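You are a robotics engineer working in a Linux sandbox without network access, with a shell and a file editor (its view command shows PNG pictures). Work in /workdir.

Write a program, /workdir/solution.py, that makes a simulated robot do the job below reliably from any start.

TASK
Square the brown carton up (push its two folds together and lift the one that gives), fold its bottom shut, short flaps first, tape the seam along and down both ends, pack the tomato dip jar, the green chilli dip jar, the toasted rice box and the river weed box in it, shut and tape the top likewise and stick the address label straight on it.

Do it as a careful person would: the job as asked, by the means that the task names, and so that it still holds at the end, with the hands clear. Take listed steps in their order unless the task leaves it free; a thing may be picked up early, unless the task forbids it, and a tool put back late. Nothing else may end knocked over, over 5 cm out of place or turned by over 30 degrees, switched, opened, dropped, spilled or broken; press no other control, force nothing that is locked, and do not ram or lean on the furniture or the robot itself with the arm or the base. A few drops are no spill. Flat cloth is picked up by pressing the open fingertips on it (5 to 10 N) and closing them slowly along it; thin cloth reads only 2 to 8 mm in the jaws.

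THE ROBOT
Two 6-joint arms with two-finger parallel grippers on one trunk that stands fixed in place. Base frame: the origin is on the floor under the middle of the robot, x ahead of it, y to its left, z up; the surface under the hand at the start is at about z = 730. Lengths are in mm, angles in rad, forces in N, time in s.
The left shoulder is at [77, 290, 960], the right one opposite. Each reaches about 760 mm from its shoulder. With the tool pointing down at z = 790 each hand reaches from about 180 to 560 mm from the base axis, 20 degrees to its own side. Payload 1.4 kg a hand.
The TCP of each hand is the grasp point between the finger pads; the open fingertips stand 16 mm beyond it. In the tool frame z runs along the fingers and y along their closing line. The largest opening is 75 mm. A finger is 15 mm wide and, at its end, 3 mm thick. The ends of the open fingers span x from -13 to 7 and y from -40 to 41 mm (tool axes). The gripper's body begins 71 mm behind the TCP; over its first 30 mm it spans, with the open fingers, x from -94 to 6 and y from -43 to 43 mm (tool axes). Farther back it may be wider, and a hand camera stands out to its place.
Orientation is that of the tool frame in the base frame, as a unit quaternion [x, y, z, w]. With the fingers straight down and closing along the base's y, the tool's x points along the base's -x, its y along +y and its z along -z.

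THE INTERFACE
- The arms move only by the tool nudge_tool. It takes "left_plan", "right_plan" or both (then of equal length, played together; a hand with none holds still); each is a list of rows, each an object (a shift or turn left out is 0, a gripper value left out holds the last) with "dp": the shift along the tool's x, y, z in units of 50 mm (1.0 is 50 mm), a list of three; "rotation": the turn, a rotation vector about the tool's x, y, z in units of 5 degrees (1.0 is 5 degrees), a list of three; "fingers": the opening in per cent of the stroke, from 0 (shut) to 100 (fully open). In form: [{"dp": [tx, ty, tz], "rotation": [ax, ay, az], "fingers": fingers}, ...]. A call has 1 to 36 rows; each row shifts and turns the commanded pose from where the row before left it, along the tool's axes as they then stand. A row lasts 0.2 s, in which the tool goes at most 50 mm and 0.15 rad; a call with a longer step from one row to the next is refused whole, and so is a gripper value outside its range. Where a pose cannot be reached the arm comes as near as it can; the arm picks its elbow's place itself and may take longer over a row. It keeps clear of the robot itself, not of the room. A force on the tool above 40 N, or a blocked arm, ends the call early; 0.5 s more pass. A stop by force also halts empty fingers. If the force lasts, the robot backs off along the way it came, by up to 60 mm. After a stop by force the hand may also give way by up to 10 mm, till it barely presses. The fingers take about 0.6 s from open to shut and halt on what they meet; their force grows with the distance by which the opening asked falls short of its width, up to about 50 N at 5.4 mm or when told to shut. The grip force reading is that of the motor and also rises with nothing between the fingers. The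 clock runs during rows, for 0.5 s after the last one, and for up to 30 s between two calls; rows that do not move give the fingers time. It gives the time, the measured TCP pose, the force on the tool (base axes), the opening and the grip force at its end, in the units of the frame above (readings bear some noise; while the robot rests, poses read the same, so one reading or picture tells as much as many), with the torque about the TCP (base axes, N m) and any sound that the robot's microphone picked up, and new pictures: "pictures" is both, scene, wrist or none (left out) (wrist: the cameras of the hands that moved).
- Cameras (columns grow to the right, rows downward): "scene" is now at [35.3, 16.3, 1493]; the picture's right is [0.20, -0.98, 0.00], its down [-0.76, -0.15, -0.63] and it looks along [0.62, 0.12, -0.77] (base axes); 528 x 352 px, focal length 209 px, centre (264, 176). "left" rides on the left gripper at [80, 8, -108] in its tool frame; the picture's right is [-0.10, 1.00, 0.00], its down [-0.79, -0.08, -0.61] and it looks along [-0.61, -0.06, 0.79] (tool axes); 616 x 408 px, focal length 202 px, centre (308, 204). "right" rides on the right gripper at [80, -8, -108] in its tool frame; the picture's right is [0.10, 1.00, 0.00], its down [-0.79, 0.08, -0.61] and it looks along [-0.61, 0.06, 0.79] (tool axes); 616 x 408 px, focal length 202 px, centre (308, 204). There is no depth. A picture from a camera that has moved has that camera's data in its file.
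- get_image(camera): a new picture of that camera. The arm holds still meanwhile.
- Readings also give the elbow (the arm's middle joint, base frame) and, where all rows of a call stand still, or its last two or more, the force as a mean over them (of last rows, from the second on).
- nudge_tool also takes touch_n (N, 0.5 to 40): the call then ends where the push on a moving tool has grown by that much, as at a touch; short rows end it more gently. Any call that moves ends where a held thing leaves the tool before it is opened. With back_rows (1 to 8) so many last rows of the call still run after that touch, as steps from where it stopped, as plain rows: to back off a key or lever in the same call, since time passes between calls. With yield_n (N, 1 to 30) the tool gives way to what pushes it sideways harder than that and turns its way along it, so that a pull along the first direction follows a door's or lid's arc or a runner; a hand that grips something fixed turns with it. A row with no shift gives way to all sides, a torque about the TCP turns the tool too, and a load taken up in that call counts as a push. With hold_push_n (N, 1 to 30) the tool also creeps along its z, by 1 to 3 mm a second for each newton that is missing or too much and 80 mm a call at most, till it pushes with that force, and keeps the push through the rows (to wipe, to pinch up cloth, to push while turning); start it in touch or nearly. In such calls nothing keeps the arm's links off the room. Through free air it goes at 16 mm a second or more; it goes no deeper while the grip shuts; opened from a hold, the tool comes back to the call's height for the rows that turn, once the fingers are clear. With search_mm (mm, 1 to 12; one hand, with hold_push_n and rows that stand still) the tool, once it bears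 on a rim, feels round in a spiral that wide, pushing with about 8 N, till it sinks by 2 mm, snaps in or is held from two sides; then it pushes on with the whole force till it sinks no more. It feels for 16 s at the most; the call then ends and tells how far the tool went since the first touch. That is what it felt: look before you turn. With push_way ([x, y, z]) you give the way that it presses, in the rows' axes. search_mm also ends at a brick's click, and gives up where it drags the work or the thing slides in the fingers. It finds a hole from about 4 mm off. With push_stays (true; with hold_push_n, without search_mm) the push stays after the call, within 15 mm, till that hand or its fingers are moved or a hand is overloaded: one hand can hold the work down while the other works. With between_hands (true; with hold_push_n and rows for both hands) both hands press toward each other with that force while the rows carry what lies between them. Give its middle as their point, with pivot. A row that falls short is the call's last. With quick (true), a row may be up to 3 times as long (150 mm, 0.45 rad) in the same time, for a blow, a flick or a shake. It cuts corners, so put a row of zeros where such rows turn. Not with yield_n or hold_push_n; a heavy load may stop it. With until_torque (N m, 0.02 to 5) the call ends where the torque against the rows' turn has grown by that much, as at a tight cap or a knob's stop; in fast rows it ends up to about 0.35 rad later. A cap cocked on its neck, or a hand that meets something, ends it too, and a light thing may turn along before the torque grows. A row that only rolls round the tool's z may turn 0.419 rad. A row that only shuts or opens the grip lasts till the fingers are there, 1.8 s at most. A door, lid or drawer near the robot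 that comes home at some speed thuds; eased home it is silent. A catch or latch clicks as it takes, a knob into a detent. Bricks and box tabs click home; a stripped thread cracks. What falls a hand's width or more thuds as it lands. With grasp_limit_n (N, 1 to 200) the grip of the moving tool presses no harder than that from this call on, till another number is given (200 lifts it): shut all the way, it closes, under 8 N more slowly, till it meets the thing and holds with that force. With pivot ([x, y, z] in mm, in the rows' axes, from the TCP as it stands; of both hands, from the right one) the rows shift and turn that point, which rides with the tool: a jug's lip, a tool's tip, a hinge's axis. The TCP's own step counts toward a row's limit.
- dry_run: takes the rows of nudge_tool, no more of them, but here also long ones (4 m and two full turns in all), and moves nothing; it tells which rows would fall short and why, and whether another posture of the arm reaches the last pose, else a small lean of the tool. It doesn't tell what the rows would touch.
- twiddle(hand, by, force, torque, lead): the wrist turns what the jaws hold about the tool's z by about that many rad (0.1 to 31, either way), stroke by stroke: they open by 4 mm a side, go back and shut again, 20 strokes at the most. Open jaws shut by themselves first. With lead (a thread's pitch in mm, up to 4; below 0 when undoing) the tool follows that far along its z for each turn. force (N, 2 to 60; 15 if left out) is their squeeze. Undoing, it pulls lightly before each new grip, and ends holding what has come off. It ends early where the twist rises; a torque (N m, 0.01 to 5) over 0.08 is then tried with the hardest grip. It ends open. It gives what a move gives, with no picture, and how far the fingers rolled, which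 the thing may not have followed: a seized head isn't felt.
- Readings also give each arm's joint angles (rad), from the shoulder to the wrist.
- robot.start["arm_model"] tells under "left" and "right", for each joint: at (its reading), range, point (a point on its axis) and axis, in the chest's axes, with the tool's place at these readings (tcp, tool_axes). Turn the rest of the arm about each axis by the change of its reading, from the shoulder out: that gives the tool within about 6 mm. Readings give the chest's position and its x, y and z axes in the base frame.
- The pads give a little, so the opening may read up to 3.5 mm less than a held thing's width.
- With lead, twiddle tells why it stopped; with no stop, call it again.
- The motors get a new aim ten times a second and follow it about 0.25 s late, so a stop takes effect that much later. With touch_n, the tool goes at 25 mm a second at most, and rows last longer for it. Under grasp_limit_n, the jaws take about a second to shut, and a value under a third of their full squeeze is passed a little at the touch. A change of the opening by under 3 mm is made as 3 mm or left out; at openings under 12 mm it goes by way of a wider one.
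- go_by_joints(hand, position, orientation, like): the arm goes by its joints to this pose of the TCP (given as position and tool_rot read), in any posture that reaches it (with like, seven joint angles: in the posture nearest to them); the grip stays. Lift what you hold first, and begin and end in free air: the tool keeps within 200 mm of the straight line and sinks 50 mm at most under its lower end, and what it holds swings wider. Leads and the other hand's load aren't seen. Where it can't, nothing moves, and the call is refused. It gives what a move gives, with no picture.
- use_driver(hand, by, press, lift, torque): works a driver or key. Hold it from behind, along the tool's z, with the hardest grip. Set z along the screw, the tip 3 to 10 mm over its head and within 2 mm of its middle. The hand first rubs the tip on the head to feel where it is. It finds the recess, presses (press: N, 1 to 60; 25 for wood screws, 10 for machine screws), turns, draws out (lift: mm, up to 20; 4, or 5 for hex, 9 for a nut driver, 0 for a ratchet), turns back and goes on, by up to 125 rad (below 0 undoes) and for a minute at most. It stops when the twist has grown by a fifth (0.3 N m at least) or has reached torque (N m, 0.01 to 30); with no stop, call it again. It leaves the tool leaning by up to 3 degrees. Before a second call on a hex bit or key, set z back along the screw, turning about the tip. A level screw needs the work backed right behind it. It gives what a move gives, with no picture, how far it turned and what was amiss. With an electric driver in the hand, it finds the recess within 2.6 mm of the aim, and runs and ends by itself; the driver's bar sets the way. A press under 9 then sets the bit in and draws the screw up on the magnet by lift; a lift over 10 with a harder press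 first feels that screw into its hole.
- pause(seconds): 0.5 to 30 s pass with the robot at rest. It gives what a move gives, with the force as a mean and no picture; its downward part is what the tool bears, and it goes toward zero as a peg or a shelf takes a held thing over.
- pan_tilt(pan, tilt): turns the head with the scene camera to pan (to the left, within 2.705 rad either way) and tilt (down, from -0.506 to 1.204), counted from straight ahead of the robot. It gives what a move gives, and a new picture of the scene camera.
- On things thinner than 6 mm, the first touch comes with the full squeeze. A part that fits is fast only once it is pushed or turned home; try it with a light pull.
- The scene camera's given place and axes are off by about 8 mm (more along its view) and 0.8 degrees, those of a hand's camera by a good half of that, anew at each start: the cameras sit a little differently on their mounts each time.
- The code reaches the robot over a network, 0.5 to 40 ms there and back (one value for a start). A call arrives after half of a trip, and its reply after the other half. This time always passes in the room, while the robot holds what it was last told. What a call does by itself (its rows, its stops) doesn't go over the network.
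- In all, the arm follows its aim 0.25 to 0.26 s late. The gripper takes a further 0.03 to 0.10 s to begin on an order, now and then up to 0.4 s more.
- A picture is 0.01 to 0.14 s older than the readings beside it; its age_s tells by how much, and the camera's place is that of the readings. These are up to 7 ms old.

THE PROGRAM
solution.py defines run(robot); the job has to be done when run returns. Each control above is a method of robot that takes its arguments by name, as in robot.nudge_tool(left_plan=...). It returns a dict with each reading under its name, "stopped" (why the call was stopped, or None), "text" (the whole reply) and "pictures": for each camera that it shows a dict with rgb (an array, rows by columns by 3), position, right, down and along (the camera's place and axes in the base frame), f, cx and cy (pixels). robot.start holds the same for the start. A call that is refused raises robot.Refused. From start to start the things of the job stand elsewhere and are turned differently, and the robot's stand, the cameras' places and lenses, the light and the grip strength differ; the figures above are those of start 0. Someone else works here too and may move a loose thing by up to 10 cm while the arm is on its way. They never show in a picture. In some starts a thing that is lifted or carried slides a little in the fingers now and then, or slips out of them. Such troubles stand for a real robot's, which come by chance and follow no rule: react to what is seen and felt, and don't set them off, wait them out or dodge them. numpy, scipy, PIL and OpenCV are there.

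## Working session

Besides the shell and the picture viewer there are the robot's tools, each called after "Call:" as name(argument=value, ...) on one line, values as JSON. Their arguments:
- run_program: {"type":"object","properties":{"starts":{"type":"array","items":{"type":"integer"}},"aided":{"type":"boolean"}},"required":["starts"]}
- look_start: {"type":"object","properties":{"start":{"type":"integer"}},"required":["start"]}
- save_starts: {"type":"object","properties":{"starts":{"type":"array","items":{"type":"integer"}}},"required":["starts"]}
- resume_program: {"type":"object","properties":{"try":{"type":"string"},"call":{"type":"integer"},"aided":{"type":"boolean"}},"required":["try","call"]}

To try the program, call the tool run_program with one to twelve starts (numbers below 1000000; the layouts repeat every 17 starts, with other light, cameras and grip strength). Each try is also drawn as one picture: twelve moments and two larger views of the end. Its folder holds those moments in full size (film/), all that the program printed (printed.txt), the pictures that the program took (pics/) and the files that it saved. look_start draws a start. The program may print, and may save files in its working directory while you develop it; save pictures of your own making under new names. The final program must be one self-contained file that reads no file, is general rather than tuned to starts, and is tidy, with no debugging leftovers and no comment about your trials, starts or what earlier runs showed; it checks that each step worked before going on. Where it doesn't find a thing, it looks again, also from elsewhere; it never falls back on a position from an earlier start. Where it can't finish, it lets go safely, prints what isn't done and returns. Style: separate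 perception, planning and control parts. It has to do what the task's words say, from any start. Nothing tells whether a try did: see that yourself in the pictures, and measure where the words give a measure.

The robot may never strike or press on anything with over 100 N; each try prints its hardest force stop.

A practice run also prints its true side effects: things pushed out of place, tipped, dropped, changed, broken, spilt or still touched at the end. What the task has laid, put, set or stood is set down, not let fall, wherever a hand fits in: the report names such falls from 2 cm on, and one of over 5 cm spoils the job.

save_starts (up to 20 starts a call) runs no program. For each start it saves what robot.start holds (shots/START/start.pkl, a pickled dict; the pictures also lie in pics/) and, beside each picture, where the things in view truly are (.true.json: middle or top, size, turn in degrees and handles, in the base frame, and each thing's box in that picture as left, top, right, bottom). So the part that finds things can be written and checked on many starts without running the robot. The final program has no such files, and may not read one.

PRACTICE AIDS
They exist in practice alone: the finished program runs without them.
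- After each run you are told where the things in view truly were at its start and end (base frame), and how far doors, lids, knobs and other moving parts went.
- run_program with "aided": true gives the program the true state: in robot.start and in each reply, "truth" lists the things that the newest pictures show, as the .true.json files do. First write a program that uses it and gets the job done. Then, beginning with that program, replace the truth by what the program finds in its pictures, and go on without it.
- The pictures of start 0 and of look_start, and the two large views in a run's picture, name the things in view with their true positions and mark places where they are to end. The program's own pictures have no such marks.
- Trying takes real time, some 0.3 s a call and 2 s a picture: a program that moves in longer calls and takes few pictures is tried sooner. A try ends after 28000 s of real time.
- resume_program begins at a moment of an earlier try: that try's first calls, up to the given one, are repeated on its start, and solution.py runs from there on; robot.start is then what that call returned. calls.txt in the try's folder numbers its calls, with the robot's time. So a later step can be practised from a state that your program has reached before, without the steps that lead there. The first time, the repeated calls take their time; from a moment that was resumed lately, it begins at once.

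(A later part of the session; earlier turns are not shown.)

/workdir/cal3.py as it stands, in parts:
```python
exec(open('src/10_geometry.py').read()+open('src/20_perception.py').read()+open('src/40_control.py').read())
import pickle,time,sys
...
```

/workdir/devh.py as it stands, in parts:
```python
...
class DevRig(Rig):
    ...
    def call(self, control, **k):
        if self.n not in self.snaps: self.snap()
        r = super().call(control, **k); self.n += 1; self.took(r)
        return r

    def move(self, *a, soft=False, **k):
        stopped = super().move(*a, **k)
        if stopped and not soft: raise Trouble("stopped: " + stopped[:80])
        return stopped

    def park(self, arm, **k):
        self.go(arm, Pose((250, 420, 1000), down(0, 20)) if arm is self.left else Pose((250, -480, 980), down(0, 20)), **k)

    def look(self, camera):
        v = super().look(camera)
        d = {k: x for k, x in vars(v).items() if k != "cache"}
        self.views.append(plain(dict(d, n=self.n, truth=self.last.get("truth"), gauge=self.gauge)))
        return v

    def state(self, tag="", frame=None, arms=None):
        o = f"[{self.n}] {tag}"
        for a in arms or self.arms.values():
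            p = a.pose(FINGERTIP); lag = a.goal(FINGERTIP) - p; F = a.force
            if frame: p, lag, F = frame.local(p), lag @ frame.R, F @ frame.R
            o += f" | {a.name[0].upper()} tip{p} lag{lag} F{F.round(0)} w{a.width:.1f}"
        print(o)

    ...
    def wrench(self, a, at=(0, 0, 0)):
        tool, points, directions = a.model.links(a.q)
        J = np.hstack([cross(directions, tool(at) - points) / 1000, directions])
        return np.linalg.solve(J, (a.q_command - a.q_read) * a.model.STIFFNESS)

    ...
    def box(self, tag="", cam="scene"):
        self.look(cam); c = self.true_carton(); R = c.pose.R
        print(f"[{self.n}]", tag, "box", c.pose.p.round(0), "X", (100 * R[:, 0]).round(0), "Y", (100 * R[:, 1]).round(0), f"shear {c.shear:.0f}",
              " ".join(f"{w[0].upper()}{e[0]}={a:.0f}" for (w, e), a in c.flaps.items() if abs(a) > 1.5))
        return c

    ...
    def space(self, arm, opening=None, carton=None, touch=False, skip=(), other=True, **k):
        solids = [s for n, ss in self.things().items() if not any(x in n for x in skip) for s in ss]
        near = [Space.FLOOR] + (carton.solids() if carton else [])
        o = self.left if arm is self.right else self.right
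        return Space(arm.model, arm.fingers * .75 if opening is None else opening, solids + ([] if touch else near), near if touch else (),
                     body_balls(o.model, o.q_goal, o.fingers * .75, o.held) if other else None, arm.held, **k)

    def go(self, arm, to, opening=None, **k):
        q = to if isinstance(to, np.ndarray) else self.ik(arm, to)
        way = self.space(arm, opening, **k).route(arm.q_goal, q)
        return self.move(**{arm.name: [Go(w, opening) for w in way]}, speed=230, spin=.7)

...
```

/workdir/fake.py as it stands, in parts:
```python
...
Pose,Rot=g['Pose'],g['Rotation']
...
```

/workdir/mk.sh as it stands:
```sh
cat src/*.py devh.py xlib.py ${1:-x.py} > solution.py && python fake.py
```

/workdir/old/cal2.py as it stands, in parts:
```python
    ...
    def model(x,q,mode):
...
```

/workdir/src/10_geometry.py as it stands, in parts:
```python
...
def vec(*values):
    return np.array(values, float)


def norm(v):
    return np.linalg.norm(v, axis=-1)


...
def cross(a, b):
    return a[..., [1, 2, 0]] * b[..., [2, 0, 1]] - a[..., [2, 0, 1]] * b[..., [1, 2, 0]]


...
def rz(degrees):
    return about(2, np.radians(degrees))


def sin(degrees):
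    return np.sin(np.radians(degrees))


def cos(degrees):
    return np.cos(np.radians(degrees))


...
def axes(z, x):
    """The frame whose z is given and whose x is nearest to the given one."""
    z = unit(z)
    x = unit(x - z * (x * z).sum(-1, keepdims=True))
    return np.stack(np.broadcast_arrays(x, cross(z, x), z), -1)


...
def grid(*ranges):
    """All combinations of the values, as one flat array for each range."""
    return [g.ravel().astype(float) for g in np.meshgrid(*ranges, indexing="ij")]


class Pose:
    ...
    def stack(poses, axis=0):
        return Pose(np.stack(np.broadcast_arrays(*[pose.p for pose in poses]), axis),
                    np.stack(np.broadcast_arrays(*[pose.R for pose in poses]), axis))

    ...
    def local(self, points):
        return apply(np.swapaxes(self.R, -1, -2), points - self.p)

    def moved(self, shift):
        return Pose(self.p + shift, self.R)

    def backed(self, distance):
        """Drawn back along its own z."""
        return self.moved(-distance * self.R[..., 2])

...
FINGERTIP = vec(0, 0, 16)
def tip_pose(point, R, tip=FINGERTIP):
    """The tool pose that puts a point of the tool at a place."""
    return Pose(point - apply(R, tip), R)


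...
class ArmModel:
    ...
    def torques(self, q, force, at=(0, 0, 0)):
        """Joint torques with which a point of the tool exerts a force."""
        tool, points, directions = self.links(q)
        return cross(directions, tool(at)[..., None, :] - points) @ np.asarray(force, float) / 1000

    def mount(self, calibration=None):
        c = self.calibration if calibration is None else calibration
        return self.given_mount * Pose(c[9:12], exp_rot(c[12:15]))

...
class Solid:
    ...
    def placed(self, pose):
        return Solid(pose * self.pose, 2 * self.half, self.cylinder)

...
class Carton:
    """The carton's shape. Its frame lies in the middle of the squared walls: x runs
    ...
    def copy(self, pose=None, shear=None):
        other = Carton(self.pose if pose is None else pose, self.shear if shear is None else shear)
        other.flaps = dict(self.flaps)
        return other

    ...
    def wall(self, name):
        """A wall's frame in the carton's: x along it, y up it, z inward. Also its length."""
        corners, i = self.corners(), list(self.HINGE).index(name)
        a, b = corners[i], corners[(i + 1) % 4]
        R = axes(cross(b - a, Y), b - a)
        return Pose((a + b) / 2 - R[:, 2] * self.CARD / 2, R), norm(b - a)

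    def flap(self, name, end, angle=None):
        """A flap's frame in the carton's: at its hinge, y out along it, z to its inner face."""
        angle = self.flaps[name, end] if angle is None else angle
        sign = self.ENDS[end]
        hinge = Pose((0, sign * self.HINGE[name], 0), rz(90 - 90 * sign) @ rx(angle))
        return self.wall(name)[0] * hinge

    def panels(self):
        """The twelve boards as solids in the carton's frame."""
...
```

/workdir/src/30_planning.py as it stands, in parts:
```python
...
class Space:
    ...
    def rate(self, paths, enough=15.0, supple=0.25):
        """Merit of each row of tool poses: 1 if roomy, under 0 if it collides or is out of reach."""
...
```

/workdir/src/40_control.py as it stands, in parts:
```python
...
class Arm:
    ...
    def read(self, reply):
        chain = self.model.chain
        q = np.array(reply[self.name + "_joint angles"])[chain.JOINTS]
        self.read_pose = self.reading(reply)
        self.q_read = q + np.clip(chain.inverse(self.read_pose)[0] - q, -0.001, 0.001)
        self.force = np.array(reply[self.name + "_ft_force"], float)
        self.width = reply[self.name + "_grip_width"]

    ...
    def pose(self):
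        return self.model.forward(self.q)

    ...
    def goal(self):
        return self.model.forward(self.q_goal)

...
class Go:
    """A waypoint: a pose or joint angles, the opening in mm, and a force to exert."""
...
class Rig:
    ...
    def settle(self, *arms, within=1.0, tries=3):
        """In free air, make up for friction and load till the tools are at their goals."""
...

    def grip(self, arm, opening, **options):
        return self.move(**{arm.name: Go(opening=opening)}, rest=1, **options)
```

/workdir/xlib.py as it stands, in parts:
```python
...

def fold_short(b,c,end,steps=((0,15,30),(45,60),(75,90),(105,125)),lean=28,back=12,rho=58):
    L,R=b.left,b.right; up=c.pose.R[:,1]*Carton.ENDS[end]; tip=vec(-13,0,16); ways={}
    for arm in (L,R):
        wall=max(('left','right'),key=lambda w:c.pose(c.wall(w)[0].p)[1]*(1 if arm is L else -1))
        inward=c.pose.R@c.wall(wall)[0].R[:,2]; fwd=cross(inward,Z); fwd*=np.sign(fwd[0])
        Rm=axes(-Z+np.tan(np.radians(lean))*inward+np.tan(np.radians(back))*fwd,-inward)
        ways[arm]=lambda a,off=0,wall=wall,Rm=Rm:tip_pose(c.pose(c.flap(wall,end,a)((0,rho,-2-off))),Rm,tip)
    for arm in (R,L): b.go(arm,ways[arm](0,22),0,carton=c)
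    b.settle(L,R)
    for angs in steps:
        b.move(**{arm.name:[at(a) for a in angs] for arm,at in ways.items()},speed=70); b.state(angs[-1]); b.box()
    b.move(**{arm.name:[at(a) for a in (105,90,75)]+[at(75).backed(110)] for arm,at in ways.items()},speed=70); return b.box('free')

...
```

```bash
cd /workdir; cat >> xlib.py <<'E'

def press_flap(b,c,arm,wall,end,steps=((0,15,30),(45,60),(75,90),(105,120),(135,)),along=0,over=7):
    up=c.pose.R[:,1]*Carton.ENDS[end]; inward=c.pose.R@c.wall(wall)[0].R[:,2]; side=cross(inward,up)
    l0,l1,s,r=grid((-20,-10,0,10),(0,10,20,30),range(-36,37,6),range(-30,31,15))
    def at(a,k,off=0):
        t=np.clip((a-45)/35,0,1); lean=l0[k]+(l1[k]-l0[k])*np.clip((a-30)/60,0,1)
        Rm=axes(-up+np.tan(np.radians(lean))[...,None]*inward+np.tan(np.radians(s[k]))[...,None]*side,-inward)@rz(r[k])
        pt=c.pose(c.flap(wall,end,a)((along,(75-over)*(1-t)+58*t,-2)))+off*up
        return tip_pose(pt,Rm,vec(-27,0,-5)*(1-t)+vec(-3,0,16)*t)
    m=np.ones(len(s))
    for a,off in ((0,30),(30,0),(60,0),(90,0),(115,0),(135,0)):
        k=np.nonzero(m>0)[0]; c2=c.copy(); c2.flaps[wall,end]=a
        for w in ('front','back'): c2.flaps[w,end]-=10*(wall in ('left','right'))
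        sp=b.space(arm,0); P=c2.panels(); P.pop((wall,end)); sp.solids+=[s_.placed(c.pose) for s_ in P.values()]
        m[k]=np.minimum(m[k],sp.rate(at(a,k,off)[:,None],enough=6,supple=.15))
    i=int(np.argmax(m-np.abs(r)/300-np.abs(l0+10)/100-np.abs(s)/300)); print('fold',l0[i],l1[i],s[i],r[i],round(m[i],2)); h=arm.name
    b.go(arm,at(0,i,30),0,carton=c); b.settle(arm)
    for angs in steps:
        b.move(**{h:[at(a,i) for a in angs]},speed=70); b.state(angs[-1],arms=[arm]); b.box()
    b.move(**{h:[at(a,i) for a in (110,90,80)]+[at(80,i).backed(110)]},speed=70); return b.box('free')
E
cat > x.py <<'E'
RESUME=('031_start5',91)
def main(b):
    b.park(b.left); c=b.box('held')
    c=press_flap(b,c,b.right,'right','bottom')
    b.park(b.right,carton=c)
    c=press_flap(b,c,b.left,'left','bottom')
E
./mk.sh;  python fake.py 5 v | grep fold
```

```text
ok
calls 123
fold -10.0 0.0 12.0 0.0 1.0
fold 10.0 30.0 -12.0 0.0 1.0
```

Call:
resume_program(try="031_start5", call=91, aided=true)

```text
start 5: the program ran to its end; ended at 157 s after 35 calls; force stops 0; side effects: none; picture: runs/033_start5/film.png
truly, at the start (base frame, mm): brown carton middle [442.0, -131.0, 732.0], turned -83.0 degrees; tomato dip jar middle [474.0, 133.0, 763.0], turned -75.0 degrees; brown carton inside top [400.0, -136.0, 808.0], turned -83.0 degrees; green chilli dip jar middle [381.0, 132.0, 763.0], turned -157.0 degrees; toasted rice box middle [627.0, 25.0, 750.0], turned 73.0 degrees; river weed box middle [582.0, 121.0, 747.0], turned -123.0 degrees; address label middle [736.0, 132.0, 805.0], turned -97.0 degrees; brown carton left bottom flap middle [356.0, -112.0, 738.0], turned to 0.0 degrees (shut 90.0, open 0.0); brown carton front bottom flap middle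 [356.0, -142.0, 732.0], turned to 0.0 degrees (shut 90.0, open 0.0); brown carton left wall middle [438.0, -101.0, 738.0], turned to 2.0 degrees (shut 90.0, open 0.0); brown carton back bottom flap middle [376.0, -291.0, 741.0], turned to 0.0 degrees (shut 90.0, open 0.0); black die middle [516.0, 440.0, 742.0], turned -90.0 degrees; brass die middle [516.0, 360.0, 742.0], turned -90.0 degrees; brown carton back wall middle [461.0, -280.0, 741.0], turned to 178.0 degrees (shut 90.0, open 0.0); brown carton left top flap middle [520.0, -91.0, 738.0], turned to 0.0 degrees (shut 90.0, open 0.0); brown carton front top flap middle [528.0, -120.0, 732.0], turned to 0.0 degrees (shut 90.0, open 0.0)
truly, at the end (base frame, mm): brown carton middle [364.0, -144.0, 854.0], turned -86.0 degrees; tomato dip jar middle [474.0, 133.0, 763.0], turned -75.0 degrees; brown carton inside top [440.0, -139.0, 896.0], turned -86.0 degrees; green chilli dip jar middle [381.0, 132.0, 763.0], turned -157.0 degrees; toasted rice box middle [627.0, 25.0, 750.0], turned 73.0 degrees; river weed box middle [582.0, 121.0, 747.0], turned -123.0 degrees; address label middle [736.0, 132.0, 805.0], turned -97.0 degrees; brown carton left bottom flap middle [433.0, -51.0, 936.0], turned to 9.3 degrees (shut 90.0, open 0.0); brown carton left wall middle [434.0, -45.0, 854.0], turned to 80.4 degrees (shut 90.0, open 0.0); brown carton front bottom flap middle [363.0, -144.0, 940.0], turned to -1.3 degrees (shut 90.0, open 0.0); brown carton back bottom flap middle [521.0, -159.0, 940.0], turned to -7.2 degrees (shut 90.0, open 0.0); brown carton left top flap middle [434.0, -46.0, 772.0], turned to 1.1 degrees (shut 90.0, open 0.0); brown carton back wall middle [517.0, -159.0, 854.0], turned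 to 99.6 degrees (shut 90.0, open 0.0); brown carton right bottom flap middle [448.0, -244.0, 934.0], turned to 22.5 degrees (shut 90.0, open 0.0); brown carton front top flap middle [364.0, -144.0, 768.0], turned to 0.0 degrees (shut 90.0, open 0.0); brown carton right wall middle [447.0, -259.0, 854.0], turned to 80.4 degrees (shut 90.0, open 0.0)
truly, parts that move: brown carton left bottom flap turns from 90 (shut) to 0 (open) degrees: 0 at the start, 0 to 20.1 on the way, 9.3 at the end; brown carton front bottom flap turns from 90 (shut) to 0 (open) degrees: 0 at the start, -1.4 to 0 on the way, -1.3 at the end; brown carton left wall turns from 90 (shut) to 0 (open) degrees: 2 at the start, 2 to 80.4 on the way, 80.4 at the end; brown carton back bottom flap turns from 90 (shut) to 0 (open) degrees: 0 at the start, -8.1 to 0 on the way, -7.2 at the end; brown carton back wall turns from 90 (shut) to 0 (open) degrees: 178 at the start, 99.6 to 178 on the way, 99.6 at the end; brown carton left top flap turns from 90 (shut) to 0 (open) degrees: 0 at the start, 0 to 1.1 on the way, 1.1 at the end; brown carton front top flap turns from 90 (shut) to 0 (open) degrees: 0 at the start, -3.4 to 1.2 on the way, 0 at the end; brown carton right bottom flap turns from 90 (shut) to 0 (open) degrees: -0 at the start, -0 to 47.2 on the way, 22.5 at the end
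[93] held box [ 431. -128.  854.] X [   1. -100.   -0.] Y [   0.    0. -100.] shear 80 Bb=-4
fold -10.0 0.0 12.0 0.0 1.0
[98] 30 | R tip[ 434.4 -256.1  955.4] lag[ -0.   10.1 -12.8] F[-1. -2.  2.] w0.0
[99]  box [ 435. -112.  854.] X [   2. -100.   -0.] Y [   0.    0. -100.] shear 78 Rb=7 Bb=-4
[100] 60 | R tip[ 443.4 -223.4  945.1] lag[ -4.6  11.5 -23.4] F[-1. -2.  6.] w0.0
[101]  box [ 437. -107.  854.] X [   3. -100.    0.] Y [  -0.   -0. -100.] shear 78 Rb=29 Bb=-4
[102] 90 | R tip[ 445.2 -198.   916.5] lag[ -5.6   4.7 -16. ] F[-1. -1.  2.] w0.0
[103]  box [440. -73. 854.] X [   3. -100.    0.] Y [  -0.   -0. -100.] shear 78 Rb=37 Bb=-7
[104] 120 | R tip[ 451.7 -198.   900.2] lag[-13.2  -1.9 -29.1] F[-1. -2. 10.] w0.0
[105]  box [444. -70. 854.] X [   4. -100.    0.] Y [   0.   -0. -100.] shear 79 Rb=46 Bb=-8 Bt=2
[106] 135 | R tip[ 457.1 -200.1  898. ] lag[-20.   -8.5 -39.1] F[-2.  2. 12.] w0.0
[107]  box [448. -71. 854.] X [   3. -100.    0.] Y [  -0.   -0. -100.] shear 80 Ft=-3 Rb=47 Bb=-8 Bt=6
[109] free box [443. -49. 854.] X [   1. -100.   -0.] Y [   0.    0. -100.] shear 80 Rb=23 Bb=-7
fold -10.0 20.0 -18.0 -15.0 1.0
[115] 30 | L tip[443.4  46.4 955.2] lag[ -5.   -4.4 -14.6] F[-1.  2.  2.] w0.0
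[116]  box [442. -71. 854.] X [   0. -100.   -0.] Y [   0.    0. -100.] shear 80 Rb=23 Bb=-7 Lb=4
[117] 60 | L tip[448.6   9.7 948.4] lag[-14.5  -3.5 -30.3] F[ 1. -0.  8.] w0.0
[118]  box [445. -89. 854.] X [  -2. -100.   -0.] Y [   0.    0. -100.] shear 80 Rb=23 Bb=-7 Lb=15
[119] 90 | L tip[432.6 -10.5 903.2] lag[-1.6  0.8 -3.9] F[-0.  0.  1.] w0.0
[120]  box [ 437. -133.  854.] X [   4. -100.   -0.] Y [  -0.    0. -100.] shear 80 Rb=22 Bb=-7 Lb=10
[121] 120 | L tip[440.1 -12.3 886. ] lag[ -7.9   9.3 -16. ] F[-0. -1.  5.] w0.0
[122]  box [ 437. -132.  854.] X [   4. -100.   -0.] Y [  -0.    0. -100.] shear 80 Rb=22 Bb=-7 Lb=19
[123] 135 | L tip[443.3  -8.9 879.1] lag[ -9.7  14.5 -21.4] F[-0.  0.  4.] w0.0
[124]  box [ 437. -133.  854.] X [   4. -100.   -0.] Y [  -0.    0. -100.] shear 80 Rb=22 Bb=-7 Lb=20
[126] free box [ 436. -142.  854.] X [   7. -100.    0.] Y [   0.   -0. -100.] shear 80 Rb=22 Bb=-7 Lb=9
calls 126
```

```bash
cd /workdir
python - <<'E'
s=open('xlib.py').read()
s=s[:s.index("def fold_short")]
s+='''
def hold_flap(b,c,arm,wall,end,towards):
    u,a,f,bend=grid((20,40,60),range(-60,61,10),(0,180),(-10,0,8))
    F=c.flap(wall,end); u=u*np.sign((c.pose.R@F.R[:,0])@towards)
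    G=c.flap(wall,end,bend)*Pose(np.stack([u,52+0*u,0*u],-1),rz(a)@axes(-Y,X)@rz(f)); P=c.pose*G
    m=b.space(arm,40,carton=c).rate(Pose.stack([P.backed(55),P],1),enough=6,supple=.15)
    i=int(np.argmax(m+np.abs(u)/300-np.abs(a)/900-np.abs(bend)/40-.3*P.R[:,:,2]@towards)); print('hold',u[i],a[i],f[i],bend[i],round(m[i],2)); P=P[i]
    b.go(arm,P.backed(55),40,carton=c); b.settle(arm); b.move(**{arm.name:P},speed=80); b.grip(arm,0); print('   width',arm.width)

def flap_torque(a,k=1):
    return k*(0.08+0.55*np.radians(a-.6*max(0,a-10)))

def press_flap(b,c,arm,wall,end,holder=None,steps=((0,15,30),(45,60),(75,90),(105,120),(135,)),along=0,over=4,stay=False,k=1):
    up=c.pose.R[:,1]*Carton.ENDS[end]; inward=c.pose.R@c.wall(wall)[0].R[:,2]; side=cross(inward,up)
    l0,l1,s,r=grid((-20,-10,0,10),(0,10,20,30),range(-36,37,6),range(-30,31,15))
    def at(a,k,off=0):
        t=np.clip((a-35)/35,0,1); lean=l0[k]+(l1[k]-l0[k])*np.clip((a-30)/60,0,1)
        Rm=axes(-up+np.tan(np.radians(lean))[...,None]*inward+np.tan(np.radians(s[k]))[...,None]*side,-inward)@rz(r[k])
        pt=c.pose(c.flap(wall,end,a)((along,(75-over)*(1-t)+58*t,-2)))+off*up
        return tip_pose(pt,Rm,vec(-27,0,-5)*(1-t)+vec(-3,0,16)*t)
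    m=np.ones(len(s))
    for a,off in ((0,30),(30,0),(60,0),(90,0),(115,0),(135,0)):
        if a>steps[-1][-1]: break
        kk=np.nonzero(m>0)[0]; c2=c.copy(); c2.flaps[wall,end]=a
        for w in ('front','back'): c2.flaps[w,end]-=10*(wall in ('left','right'))
        sp=b.space(arm,0); P=c2.panels(); P.pop((wall,end)); sp.solids+=[s_.placed(c.pose) for s_ in P.values()]
        m[kk]=np.minimum(m[kk],sp.rate(at(a,kk,off)[:,None],enough=6,supple=.15))
    i=int(np.argmax(m-np.abs(r)/300-np.abs(l0+10)/100-np.abs(s)/300)); print('fold',l0[i],l1[i],s[i],r[i],round(m[i],2)); h=arm.name
    b.go(arm,at(0,i,30),0,carton=c); b.settle(arm)
    def force(a):
        d=max(a,45); n=cos(d)*inward-sin(d)*up
        return n*flap_torque(a,k)/(.062*cos(d-a))*(a>0)
    def legs(angs):
        w={h:[Go(at(a,i),push=force(a)) for a in angs]}
        if holder: w[holder.name]=[Go(push=-.7*force(a)*vec(1,1,0)) for a in angs]
        return w
    for angs in steps:
        b.move(**legs(angs),speed=70); b.state(f'{angs[-1]} ff{force(angs[-1])}'); t=b.box()
        if abs(t.pose.R[2,1])>.9:
            tip=(t.pose*t.flap(wall,end)).local(arm.pose((-3,0,16))); print('      tip on flap',tip)
    if stay: return t
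    w={h:[Go(at(a,i),push=0*Z) for a in (90,80)]+[at(80,i).backed(110)]}
    if holder: w[holder.name]=Go(push=0*Z)
    b.move(**w,speed=70); return b.box('free')
'''
open('xlib.py','w').write(s)
E
cat > x.py <<'E'
RESUME=('031_start5',91)
def main(b):
    L,R=b.left,b.right
    c=b.box(); b.park(R,carton=c)
    hold_flap(b,c,L,'front','bottom',Y); c=b.box('held')
    c=press_flap(b,c,R,'right','bottom',L)
E
./mk.sh;  python fake.py 5 v | grep "^fold\|^hold"
```

```text
ok
calls 113
hold 60.0 -50.0 0.0 0.0 1.0
fold -10.0 0.0 12.0 0.0 1.0
```

Call:
resume_program(try="031_start5", call=91, aided=true)

```text
start 5: the program ran to its end; ended at 149 s after 24 calls; force stops 0; side effects: carton front bottom is still touched; picture: runs/034_start5/film.png
truly, at the start (base frame, mm): brown carton middle [442.0, -131.0, 732.0], turned -83.0 degrees; tomato dip jar middle [474.0, 133.0, 763.0], turned -75.0 degrees; brown carton inside top [400.0, -136.0, 808.0], turned -83.0 degrees; green chilli dip jar middle [381.0, 132.0, 763.0], turned -157.0 degrees; toasted rice box middle [627.0, 25.0, 750.0], turned 73.0 degrees; river weed box middle [582.0, 121.0, 747.0], turned -123.0 degrees; address label middle [736.0, 132.0, 805.0], turned -97.0 degrees; brown carton left bottom flap middle [356.0, -112.0, 738.0], turned to 0.0 degrees (shut 90.0, open 0.0); brown carton front bottom flap middle [356.0, -142.0, 732.0], turned to 0.0 degrees (shut 90.0, open 0.0); brown carton left wall middle [438.0, -101.0, 738.0], turned to 2.0 degrees (shut 90.0, open 0.0); brown carton back bottom flap middle [376.0, -291.0, 741.0], turned to 0.0 degrees (shut 90.0, open 0.0); black die middle [516.0, 440.0, 742.0], turned -90.0 degrees; brass die middle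 [516.0, 360.0, 742.0], turned -90.0 degrees; brown carton back wall middle [461.0, -280.0, 741.0], turned to 178.0 degrees (shut 90.0, open 0.0); brown carton left top flap middle [520.0, -91.0, 738.0], turned to 0.0 degrees (shut 90.0, open 0.0); brown carton front top flap middle [528.0, -120.0, 732.0], turned to 0.0 degrees (shut 90.0, open 0.0)
truly, at the end (base frame, mm): brown carton middle [361.0, -132.0, 854.0], turned -89.0 degrees; tomato dip jar middle [474.0, 133.0, 763.0], turned -75.0 degrees; brown carton inside top [438.0, -131.0, 896.0], turned -89.0 degrees; green chilli dip jar middle [381.0, 132.0, 763.0], turned -157.0 degrees; toasted rice box middle [627.0, 25.0, 750.0], turned 73.0 degrees; river weed box middle [582.0, 121.0, 747.0], turned -123.0 degrees; address label middle [736.0, 132.0, 805.0], turned -97.0 degrees; brown carton front bottom flap middle [360.0, -132.0, 940.0], turned to -0.6 degrees (shut 90.0, open 0.0); brown carton left bottom flap middle [435.0, -21.0, 937.0], turned to 1.4 degrees (shut 90.0, open 0.0); brown carton right bottom flap middle [438.0, -216.0, 932.0], turned to 28.5 degrees (shut 90.0, open 0.0); brown carton left wall middle [435.0, -20.0, 854.0], turned to 92.8 degrees (shut 90.0, open 0.0); brown carton back bottom flap middle [517.0, -122.0, 940.0], turned to -4.5 degrees (shut 90.0, open 0.0); brown carton right wall middle [440.0, -234.0, 854.0], turned to 92.8 degrees (shut 90.0, open 0.0); brown carton back wall middle [514.0, -122.0, 854.0], turned to 87.2 degrees (shut 90.0, open 0.0); brown carton front top flap middle [361.0, -132.0, 768.0], turned to -0.3 degrees (shut 90.0, open 0.0); brown carton left top flap middle [435.0, -21.0, 772.0], turned to 1.1 degrees (shut 90.0, open 0.0)
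truly, parts that move: brown carton left bottom flap turns from 90 (shut) to 0 (open) degrees: 0 at the start, 0 to 3.3 on the way, 1.4 at the end; brown carton front bottom flap turns from 90 (shut) to 0 (open) degrees: 0 at the start, -1 to 0 on the way, -0.6 at the end; brown carton left wall turns from 90 (shut) to 0 (open) degrees: 2 at the start, 2 to 94.2 on the way, 92.8 at the end; brown carton back bottom flap turns from 90 (shut) to 0 (open) degrees: 0 at the start, -4.5 to 0 on the way, -4.5 at the end; brown carton back wall turns from 90 (shut) to 0 (open) degrees: 178 at the start, 85.8 to 178 on the way, 87.2 at the end; brown carton left top flap turns from 90 (shut) to 0 (open) degrees: 0 at the start, 0 to 1.1 on the way, 1.1 at the end; brown carton front top flap turns from 90 (shut) to 0 (open) degrees: 0 at the start, -0.5 to 1.2 on the way, -0.3 at the end; brown carton right bottom flap turns from 90 (shut) to 0 (open) degrees: -0 at the start, -0 to 55.5 on the way, 28.5 at the end
[92]  box [ 431. -128.  854.] X [   1. -100.   -0.] Y [   0.    0. -100.] shear 80 Bb=-4
hold 60.0 -50.0 0.0 0.0 1.0
   width 2.6
[100] held box [ 430. -139.  854.] X [   1. -100.    0.] Y [   0.   -0. -100.] shear 82 Bb=-4
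fold -10.0 0.0 6.0 0.0 1.0
[104] 30 ff[ 0.4  3.  -3. ] | L tip[352.3 -85.7 948.5] lag[ 1.7  4.7 -4.8] F[-0.  2.  1.] w2.6 | R tip[ 435.9 -245.3  946.4] lag[-3.2 -7.7 -1. ] F[-2. -3.  2.] w0.0
[105]  box [ 431. -140.  854.] X [   2. -100.   -0.] Y [   0.    0. -100.] shear 83 Rb=30 Bb=-4
      tip on flap [ -3.4  47.8 -12.2]
[106] 60 ff[ 0.4  2.9 -5.1] | L tip[353.  -85.2 948.5] lag[ 1.   4.3 -4.8] F[-1.  2.  1.] w2.6 | R tip[ 441.1 -215.6  930.1] lag[-4.5  1.  -3.7] F[ 0. -5.  6.] w0.0
[107]  box [ 431. -139.  854.] X [   2. -100.    0.] Y [   0.   -0. -100.] shear 94 Rb=46 Bb=-4
      tip on flap [-10.8  40.9  -3.6]
[108] 90 ff[ 0.  -0.  -7.8] | L tip[353.3 -82.1 948. ] lag[ 0.7  1.1 -4.3] F[0. 1. 4.] w2.6 | R tip[ 441.3 -231.5  910.9] lag[ -3.5  29.8 -10. ] F[-1. -7.  9.] w0.0
[109]  box [ 432. -136.  854.] X [   2. -100.    0.] Y [  -0.   -0. -100.] shear 94 Rb=50 Bb=-4
      tip on flap [-8.3 14.1 -3.8]
[110] 120 ff[-0.6 -4.8 -8.4] | L tip[356.4 -79.1 948.5] lag[-2.5 -1.9 -4.8] F[-1. -0.  2.] w2.6 | R tip[ 442.9 -243.   899. ] lag[ -5.8  34.6 -27.4] F[-1.  2. 17.] w0.0
[111]  box [ 432. -134.  854.] X [   2. -100.    0.] Y [  -0.   -0. -100.] shear 93 Rb=56 Bb=-4
      tip on flap [-8.5 -3.7 -2.7]
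[112] 135 ff[-0.9 -7.4 -7.5] | L tip[357.4 -79.8 949. ] lag[-3.4 -1.2 -5.3] F[ 1. -3.  1.] w2.6 | R tip[ 442.9 -243.3  898.9] lag[ -6.9  26.1 -39.7] F[-1.  4. 21.] w0.0
[113]  box [ 433. -134.  854.] X [   3. -100.    0.] Y [   0.   -0. -100.] shear 93 Rb=55 Bb=-4
      tip on flap [-7.8 -3.8 -2.8]
[115] free box [ 433. -133.  854.] X [   3. -100.   -0.] Y [   0.    0. -100.] shear 93 Rb=28 Bb=-4
calls 115
```

```bash
cd /workdir; python - <<'E'
s=open('src/10_geometry.py').read()
s=s.replace('''    def mount(self, calibration=None):''','''    def stiffness(self, q, at):
        """Force per mm at a point of the tool."""
        levers = self.torques(q, np.eye(3), at)
        return np.linalg.inv(1000 * levers.T @ (levers * self.GIVE[:, None]))

    def mount(self, calibration=None):''')
open('src/10_geometry.py','w').write(s)
s=open('src/40_control.py').read()
s=s.replace('''    def grip(self, arm''','''    def steer(self, ways, within=5.0, most=16.0, tries=3, speed=70):
        """Go through waypoints under load, pushing harder wherever a tool trails.

        Returns whether the tools got to the last of them."""
        extra = {arm: np.zeros(3) for arm in ways}
        for legs in zip(*ways.values()):
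            for _ in range(tries):
                pushes = {arm: leg.push + extra[arm] for arm, leg in zip(ways, legs)}
                pushes = {arm: push * min(1, most / (norm(push) + 1e-6)) for arm, push in pushes.items()}
                self.move(speed=speed, **{arm.name: Go(leg.to, leg.opening, pushes[arm], leg.at)
                                          for arm, leg in zip(ways, legs)})
                lags = {arm: arm.goal(leg.at) - arm.pose(leg.at) for arm, leg in zip(ways, legs)}
                for arm, leg in zip(ways, legs):
                    extra[arm] = pushes[arm] - leg.push + 0.7 * arm.model.stiffness(arm.q, leg.at) @ lags[arm]
                there = max(map(norm, lags.values())) < within
                if there:
                    break
        return there

    def grip(self, arm''')
open('src/40_control.py','w').write(s)
s=open('xlib.py').read()
a=s.index("    def legs(angs):"); e=s.index("    if stay: return t")
s=s[:a]+'''    angs=[a for st in steps for a in st]
    ways={arm:[Go(at(a,i),push=force(a)) for a in angs]}
    if holder: ways[holder]=[Go(push=-.7*force(a)*vec(1,1,0)) for a in angs]
    b.watch=lambda:(b.state(f'F{b.wrench(arm,FINGERTIP)[:3].round(0)}',arms=[arm]),b.box() if b.n%4==0 else 0)
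    b.steer(ways); b.watch=None; t=b.box('end')
'''+s[e:]
s=s.replace("58*t","63*t")
open('xlib.py','w').write(s)
s=open('devh.py').read()
s=s.replace('''        if stopped and not soft''','''        if getattr(self, "watch", None): self.watch()
        if stopped and not soft''')
open('devh.py','w').write(s)
E
cat > x.py <<'E'
RESUME=('034_start5',100)
def main(b):
    L,R=b.left,b.right
    c=b.box('held')
    c=press_flap(b,c,R,'right','bottom',L,k=1.3)
E
./mk.sh
```

```text
ok
calls 137
```

```bash
cd /workdir; sed -i "s/    c=b.box('held')/    c=b.box('held'); c.shear=89/" x.py; ./mk.sh
```

```text
ok
calls 137
```

Call:
resume_program(try="034_start5", call=100, aided=true)

```text
start 5: the program ran to its end; ended at 165 s after 43 calls; force stops 0; side effects: carton right bottom is still touched; carton front bottom is still touched; picture: runs/035_start5/film.png
truly, at the start (base frame, mm): brown carton middle [442.0, -131.0, 732.0], turned -83.0 degrees; tomato dip jar middle [474.0, 133.0, 763.0], turned -75.0 degrees; brown carton inside top [400.0, -136.0, 808.0], turned -83.0 degrees; green chilli dip jar middle [381.0, 132.0, 763.0], turned -157.0 degrees; toasted rice box middle [627.0, 25.0, 750.0], turned 73.0 degrees; river weed box middle [582.0, 121.0, 747.0], turned -123.0 degrees; address label middle [736.0, 132.0, 805.0], turned -97.0 degrees; brown carton left bottom flap middle [356.0, -112.0, 738.0], turned to 0.0 degrees (shut 90.0, open 0.0); brown carton front bottom flap middle [356.0, -142.0, 732.0], turned to 0.0 degrees (shut 90.0, open 0.0); brown carton left wall middle [438.0, -101.0, 738.0], turned to 2.0 degrees (shut 90.0, open 0.0); brown carton back bottom flap middle [376.0, -291.0, 741.0], turned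 to 0.0 degrees (shut 90.0, open 0.0); black die middle [516.0, 440.0, 742.0], turned -90.0 degrees; brass die middle [516.0, 360.0, 742.0], turned -90.0 degrees; brown carton back wall middle [461.0, -280.0, 741.0], turned to 178.0 degrees (shut 90.0, open 0.0); brown carton left top flap middle [520.0, -91.0, 738.0], turned to 0.0 degrees (shut 90.0, open 0.0); brown carton front top flap middle [528.0, -120.0, 732.0], turned to 0.0 degrees (shut 90.0, open 0.0)
truly, at the end (base frame, mm): brown carton middle [373.0, -141.0, 856.0], turned -90.0 degrees; tomato dip jar middle [474.0, 133.0, 763.0], turned -75.0 degrees; green chilli dip jar middle [381.0, 132.0, 763.0], turned -157.0 degrees; toasted rice box middle [627.0, 25.0, 750.0], turned 73.0 degrees; river weed box middle [582.0, 121.0, 747.0], turned -123.0 degrees; address label middle [736.0, 132.0, 805.0], turned -97.0 degrees; brown carton right bottom flap middle [452.0, -221.0, 877.0], turned to 127.0 degrees (shut 90.0, open 0.0); brown carton right wall middle [450.0, -252.0, 856.0], turned to 86.8 degrees (shut 90.0, open 0.0); brown carton front bottom flap middle [371.0, -141.0, 942.0], turned to -4.2 degrees (shut 90.0, open 0.0); brown carton left bottom flap middle [450.0, -38.0, 937.0], turned to 1.3 degrees (shut 90.0, open 0.0); brown carton back wall middle [526.0, -149.0, 855.0], turned to 93.2 degrees (shut 90.0, open 0.0); brown carton back bottom flap middle [530.0, -148.0, 941.0], turned to -4.5 degrees (shut 90.0, open 0.0); brown carton right top flap middle [449.0, -253.0, 774.0], turned to -0.0 degrees (shut 90.0, open 0.0); brown carton left wall middle [449.0, -38.0, 854.0], turned to 86.8 degrees (shut 90.0, open 0.0); brown carton front top flap middle [372.0, -142.0, 770.0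], turned to -0.3 degrees (shut 90.0, open 0.0); brown carton back top flap middle [525.0, -149.0, 768.0], turned to 1.5 degrees (shut 90.0, open 0.0)
truly, parts that move: brown carton left bottom flap turns from 90 (shut) to 0 (open) degrees: 0 at the start, 0 to 3.3 on the way, 1.3 at the end; brown carton front bottom flap turns from 90 (shut) to 0 (open) degrees: 0 at the start, -4.2 to 1 on the way, -4.2 at the end; brown carton left wall turns from 90 (shut) to 0 (open) degrees: 2 at the start, 2 to 94.1 on the way, 86.8 at the end; brown carton back bottom flap turns from 90 (shut) to 0 (open) degrees: 0 at the start, -4.5 to 0 on the way, -4.5 at the end; brown carton back wall turns from 90 (shut) to 0 (open) degrees: 178 at the start, 85.9 to 178 on the way, 93.2 at the end; brown carton left top flap turns from 90 (shut) to 0 (open) degrees: 0 at the start, 0 to 1.1 on the way, 1 at the end; brown carton front top flap turns from 90 (shut) to 0 (open) degrees: 0 at the start, -8.6 to 2 on the way, -0.3 at the end; brown carton right bottom flap turns from 90 (shut) to 0 (open) degrees: -0 at the start, -1.4 to 129.1 on the way, 127 at the end
8.] w0.0
[129]  box [ 433. -135.  854.] X [   3. -100.    0.] Y [   0.   -0. -100.] shear 93 Rb=63 Bb=-4
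[130] F[-1.  7. -9.] | R tip[ 433.4 -188.8  898.3] lag[-1.5  2.   2.5] F[ 0. -6.  8.] w0.0
[131] F[-1.  7. -8.] | R tip[ 433.  -188.6  898.9] lag[-1.1  1.7  2. ] F[ 3. -6.  8.] w0.0
[132] F[-1.  8. -8.] | R tip[ 432.9 -188.4  898.5] lag[-1.1  1.6  2.3] F[ 3. -6.  8.] w0.0
[133]  box [ 430. -132.  854.] X [   3. -100.    0.] Y [   0.   -0. -100.] shear 92 Ft=2 Rb=92 Bb=-4
[134] F[ 3.  5. -5.] | R tip[ 417.  -177.7  873.2] lag[ 14.9 -10.8  11.2] F[ 1. -2.  5.] w0.0
[135] F[ 3.  2. -2.] | R tip[ 412.1 -172.4  868.1] lag[ 19.8 -16.1  16.3] F[2. 1. 2.] w0.0
[136] F[ 2. -1.  1.] | R tip[ 421.2 -176.6  871.9] lag[ 10.7 -11.9  12.5] F[2. 3. 0.] w0.0
[137]  box [ 435. -132.  854.] X [   3. -100.    0.] Y [   0.   -0. -100.] shear 90 Ft=-2 Rb=115 Bb=-4
[138] F[-2. -8. -3.] | R tip[ 427.4 -186.4  870.8] lag[ 4.5 -7.9 -1.7] F[-0.  4.  2.] w0.0
[139] F[-0. -8. -3.] | R tip[ 428.7 -189.2  869.7] lag[ 3.3 -5.1 -0.7] F[1. 8. 4.] w0.0
[140] F[ 2. -7. -3.] | R tip[ 428.9 -191.2  869.2] lag[ 3.  -3.1 -0.1] F[-3.  7.  4.] w0.0
[141]  box [ 440. -135.  854.] X [   2. -100.   -0.] Y [   0.    0. -100.] shear 87 Fb=-2 Ft=-6 Rb=121 Bb=-4 Bt=2
[142] F[  4. -11.  -5.] | R tip[ 432.2 -200.9  863.4] lag[-0.3 -3.  -7.7] F[-1. 10.  4.] w0.0
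   >> stops so far: 1
   STOP stopped in row 1 (left hand): the arm was blocked; the commanded pose is now the measured one
[143] F[-0.  0. -0.] | R tip[ 435.  -198.5  863.2] lag[0. 0. 0.] F[-1.  2.  1.] w0.0
Traceback (most recent call last):
  File "solution.py", line 1195, in run
    try: main(b)
         ~~~~^^^
  File "solution.py", line 1303, in main
    c=press_flap(b,c,R,'right','bottom',L,k=1.3)
  File "solution.py", line 1294, in press_flap
    b.steer(ways); b.watch=None; t=b.box('end')
    ~~~~~~~^^^^^^
  File "solution.py", line 1003, in steer
    self.move(speed=speed, **{arm.name: Go(leg.to, leg.opening, pushes[arm], leg.at)
    ~~~~~~~~~^^^^^^^^^^^^^^^^^^^^^^^^^^^^^^^^^^^^^^^^^^^^^^^^^^^^^^^^^^^^^^^^^^^^^^^
  File "solution.py", line 1094, in move
    if stopped and not soft: raise Trouble("stopped: " + stopped[:80])
                             ^^^^^^^^^^^^^^^^^^^^^^^^^^^^^^^^^^^^^^^^^
<run_path>.Trouble: stopped: stopped in row 1 (left hand): the arm was blocked; the commanded pose is now the
calls 143
```

```bash
cd /workdir; head -34 runs/035_start5/printed.txt | cut -c1-125
```

```text
[101] held box [ 430. -139.  854.] X [   1. -100.    0.] Y [   0.   -0. -100.] shear 82 Bb=-4
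fold -10.0 0.0 6.0 0.0 1.0
[106] F[-3. -1. -5.] | R tip[ 434.7 -279.4  963.2] lag[-1.8  0.3 -9.3] F[1. 0. 5.] w0.0
[107] F[ 5.  2. -3.] | R tip[ 434.8 -280.3  963.1] lag[-1.9  1.2 -9.2] F[-2. -0.  6.] w0.0
[108] F[ 6.  1. -5.] | R tip[ 435.6 -280.3  963.3] lag[-2.7  1.2 -9.4] F[0. 1. 8.] w0.0
[109]  box [ 431. -139.  854.] X [   1. -100.   -0.] Y [  -0.    0. -100.] shear 82 Bb=-4
[110] F[ 4.  2. -9.] | R tip[ 441.8 -240.7  951.7] lag[ -8.8 -19.9   0.3] F[-1.  1.  9.] w0.0
[111] F[ 7.  2. -4.] | R tip[ 436.7 -247.2  943.4] lag[ -3.7 -13.5   8.5] F[ 1. -0.  5.] w0.0
[112] F[ 5.  2. -3.] | R tip[ 433.2 -255.6  945.3] lag[-0.1 -5.   6.7] F[1. 0. 5.] w0.0
[113]  box [ 431. -140.  854.] X [   1. -100.    0.] Y [  -0.   -0. -100.] shear 82 Rb=27 Bb=-4
[114] F[ 4.  4. -3.] | R tip[ 434.2 -244.7  939.7] lag[-1.1  1.4  5.7] F[ 0. -2.  5.] w0.0
[115] F[-0.  3. -3.] | R tip[ 432.8 -244.9  940.4] lag[0.3 1.5 5. ] F[ 1. -2.  4.] w0.0
[116] F[ 1.  3. -1.] | R tip[ 432.6 -244.5  940.6] lag[0.5 1.2 4.7] F[2. 0. 2.] w0.0
[117]  box [ 431. -140.  854.] X [   1. -100.    0.] Y [   0.    0. -100.] shear 83 Rb=35 Bb=-4
[118] F[ 2.  4. -2.] | R tip[ 426.4 -224.2  934.7] lag[6.5 2.6 1.9] F[ 0. -2.  2.] w0.0
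[119] F[ 4.  4. -1.] | R tip[ 426.1 -223.2  934. ] lag[6.8 1.6 2.6] F[-0. -2.  1.] w0.0
[120] F[ 5.  5. -0.] | R tip[ 427.1 -222.6  933.8] lag[5.8 1.  2.8] F[ 1. -3.  2.] w0.0
[121]  box [ 432. -139.  854.] X [   2. -100.    0.] Y [   0.   -0. -100.] shear 94 Rb=42 Bb=-4
[122] F[ 5.  8. -2.] | R tip[ 430.9 -215.3  929.4] lag[ 1.3 13.6 -1.4] F[-0. -4.  4.] w0.0
[123] F[ 3.  8. -3.] | R tip[ 433.8 -213.2  930.5] lag[-1.5 11.5 -2.4] F[-0. -6.  5.] w0.0
[124] F[ 1.  7. -4.] | R tip[ 435.2 -211.3  932.2] lag[-3.   9.6 -4.1] F[-0. -5.  5.] w0.0
[125]  box [ 433. -138.  854.] X [   2. -100.   -0.] Y [  -0.    0. -100.] shear 94 Rb=48 Bb=-4
[126] F[-2.  6. -9.] | R tip[ 437.5 -203.7  925.9] lag[-5.7 14.1 -8.8] F[ 2. -5. 11.] w0.0
[127] F[-0.  8. -9.] | R tip[ 438.1 -203.1  924.9] lag[-6.3 13.6 -7.7] F[ 1. -9.  8.] w0.0
[128] F[-0. 10. -9.] | R tip[ 437.7 -201.6  923.5] lag[-5.9 12.1 -6.3] F[ 2. -7.  8.] w0.0
[129]  box [ 433. -135.  854.] X [   3. -100.    0.] Y [   0.   -0. -100.] shear 93 Rb=63 Bb=-4
[130] F[-1.  7. -9.] | R tip[ 433.4 -188.8  898.3] lag[-1.5  2.   2.5] F[ 0. -6.  8.] w0.0
[131] F[-1.  7. -8.] | R tip[ 433.  -188.6  898.9] lag[-1.1  1.7  2. ] F[ 3. -6.  8.] w0.0
[132] F[-1.  8. -8.] | R tip[ 432.9 -188.4  898.5] lag[-1.1  1.6  2.3] F[ 3. -6.  8.] w0.0
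[133]  box [ 430. -132.  854.] X [   3. -100.    0.] Y [   0.   -0. -100.] shear 92 Ft=2 Rb=92 Bb=-4
[134] F[ 3.  5. -5.] | R tip[ 417.  -177.7  873.2] lag[ 14.9 -10.8  11.2] F[ 1. -2.  5.] w0.0
[135] F[ 3.  2. -2.] | R tip[ 412.1 -172.4  868.1] lag[ 19.8 -16.1  16.3] F[2. 1. 2.] w0.0
[136] F[ 2. -1.  1.] | R tip[ 421.2 -176.6  871.9] lag[ 10.7 -11.9  12.5] F[2. 3. 0.] w0.0
[137]  box [ 435. -132.  854.] X [   3. -100.    0.] Y [   0.   -0. -100.] shear 90 Ft=-2 Rb=115 Bb=-4
```

```bash
cd /workdir; cat > x.py <<'E'
RESUME=('035_start5',143)
def main(b):
    L,R=b.left,b.right
    c=b.box('held')
    b.move(right=R.goal.moved(vec(0,0,30)),speed=40); b.state(); b.box()
    b.move(right=R.goal.moved(vec(0,0,110)),speed=80); b.box()
    b.call('pause',seconds=10); c=b.box()
    b.look('right')
    b.grip(L,40); b.move(left=L.goal.backed(60)); c=b.box('released')
    b.park(L,carton=c)
    hold_flap(b,c,R,'front','bottom',-Y); c=b.box('held')
E
./mk.sh
```

```text
ok
calls 159
```

Call:
resume_program(try="035_start5", call=143, aided=true)

```text
start 5: the program ran to its end; ended at 195 s after 19 calls; force stops 0; side effects: carton front bottom is still touched; picture: runs/036_start5/film.png
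truly, at the start (base frame, mm): brown carton middle [442.0, -131.0, 732.0], turned -83.0 degrees; tomato dip jar middle [474.0, 133.0, 763.0], turned -75.0 degrees; brown carton inside top [400.0, -136.0, 808.0], turned -83.0 degrees; green chilli dip jar middle [381.0, 132.0, 763.0], turned -157.0 degrees; toasted rice box middle [627.0, 25.0, 750.0], turned 73.0 degrees; river weed box middle [582.0, 121.0, 747.0], turned -123.0 degrees; address label middle [736.0, 132.0, 805.0], turned -97.0 degrees; brown carton left bottom flap middle [356.0, -112.0, 738.0], turned to 0.0 degrees (shut 90.0, open 0.0); brown carton front bottom flap middle [356.0, -142.0, 732.0], turned to 0.0 degrees (shut 90.0, open 0.0); brown carton left wall middle [438.0, -101.0, 738.0], turned to 2.0 degrees (shut 90.0, open 0.0); brown carton back bottom flap middle [376.0, -291.0, 741.0], turned to 0.0 degrees (shut 90.0, open 0.0); black die middle [516.0, 440.0, 742.0], turned -90.0 degrees; brass die middle [516.0, 360.0, 742.0], turned -90.0 degrees; brown carton back wall middle [461.0, -280.0, 741.0], turned to 178.0 degrees (shut 90.0, open 0.0); brown carton left top flap middle [520.0, -91.0, 738.0], turned to 0.0 degrees (shut 90.0, open 0.0); brown carton front top flap middle [528.0, -120.0, 732.0], turned to 0.0 degrees (shut 90.0, open 0.0)
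truly, at the end (base frame, mm): brown carton middle [369.0, -137.0, 854.0], turned -90.0 degrees; tomato dip jar middle [474.0, 133.0, 763.0], turned -75.0 degrees; brown carton inside top [445.0, -137.0, 896.0], turned -90.0 degrees; green chilli dip jar middle [381.0, 132.0, 763.0], turned -157.0 degrees; toasted rice box middle [627.0, 25.0, 750.0], turned 73.0 degrees; river weed box middle [582.0, 121.0, 747.0], turned -123.0 degrees; address label middle [736.0, 132.0, 805.0], turned -97.0 degrees; brown carton front bottom flap middle [368.0, -137.0, 940.0], turned to -0.0 degrees (shut 90.0, open 0.0); brown carton right bottom flap middle [448.0, -212.0, 909.0], turned to 73.4 degrees (shut 90.0, open 0.0); brown carton right wall middle [446.0, -248.0, 854.0], turned to 86.3 degrees (shut 90.0, open 0.0); brown carton back bottom flap middle [525.0, -146.0, 940.0], turned to -4.7 degrees (shut 90.0, open 0.0); brown carton left bottom flap middle [445.0, -34.0, 936.0], turned to -1.1 degrees (shut 90.0, open 0.0); brown carton back wall middle [522.0, -146.0, 854.0], turned to 93.7 degrees (shut 90.0, open 0.0); brown carton front top flap middle [369.0, -137.0, 768.0], turned to 0.1 degrees (shut 90.0, open 0.0); brown carton left wall middle [445.0, -35.0, 854.0], turned to 86.3 degrees (shut 90.0, open 0.0); brown carton back top flap middle [521.0, -146.0, 768.0], turned to 1.2 degrees (shut 90.0, open 0.0)
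truly, parts that move: brown carton left bottom flap turns from 90 (shut) to 0 (open) degrees: 0 at the start, -1.1 to 1.5 on the way, -1.1 at the end; brown carton front bottom flap turns from 90 (shut) to 0 (open) degrees: 0 at the start, -4.2 to 1 on the way, -0 at the end; brown carton left wall turns from 90 (shut) to 0 (open) degrees: 2 at the start, 2 to 94.1 on the way, 86.3 at the end; brown carton back bottom flap turns from 90 (shut) to 0 (open) degrees: 0 at the start, -4.7 to 0 on the way, -4.7 at the end; brown carton back wall turns from 90 (shut) to 0 (open) degrees: 178 at the start, 85.9 to 178 on the way, 93.7 at the end; brown carton left top flap turns from 90 (shut) to 0 (open) degrees: 0 at the start, 0 to 1 on the way, 1 at the end; brown carton front top flap turns from 90 (shut) to 0 (open) degrees: 0 at the start, -8.6 to 2 on the way, 0.1 at the end; brown carton right bottom flap turns from 90 (shut) to 0 (open) degrees: -0 at the start, -1.4 to 129.1 on the way, 73.4 at the end
   >> stops so far: 1
   STOP stopped in row 1 (left hand): the arm was blocked; the commanded pose is now the measured one
[144] held box [ 445. -143.  855.] X [   1. -100.    1.] Y [  -1.   -1. -100.] shear 87 Fb=-4 Rb=127 Bb=-4
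   >> stops so far: 1
[145]  | L tip[363.5 -86.9 948. ] lag[ 2.  -0.6  1.3] F[-1. -1.  1.] w2.6 | R tip[ 433.4 -202.8  888.1] lag[1.6 4.3 5.1] F[ 0.  0. -0.] w0.0
[146]  box [ 442. -143.  854.] X [   1. -100.    0.] Y [   0.   -0. -100.] shear 87 Fb=-3 Rb=104 Bb=-5
   >> stops so far: 1
[148]  box [ 442. -143.  854.] X [   1. -100.    0.] Y [   0.   -0. -100.] shear 87 Fb=-3 Rb=74 Bb=-5
   >> stops so far: 1
[150]  box [ 442. -143.  854.] X [   1. -100.    0.] Y [   0.   -0. -100.] shear 87 Fb=-3 Rb=74 Bb=-5
   >> stops so far: 1
   >> stops so far: 1
[154] released box [ 442. -139.  854.] X [   1. -100.   -0.] Y [   0.    0. -100.] shear 86 Rb=74 Bb=-5
   >> stops so far: 1
hold -60.0 50.0 0.0 0.0 1.0
   >> stops so far: 1
   >> stops so far: 1
   >> stops so far: 1
   >> stops so far: 1
   >> stops so far: 1
   >> stops so far: 1
   width 2.6
[162] held box [ 441. -139.  854.] X [   1. -100.    0.] Y [   0.   -0. -100.] shear 86 Rb=73 Bb=-5
calls 162
```

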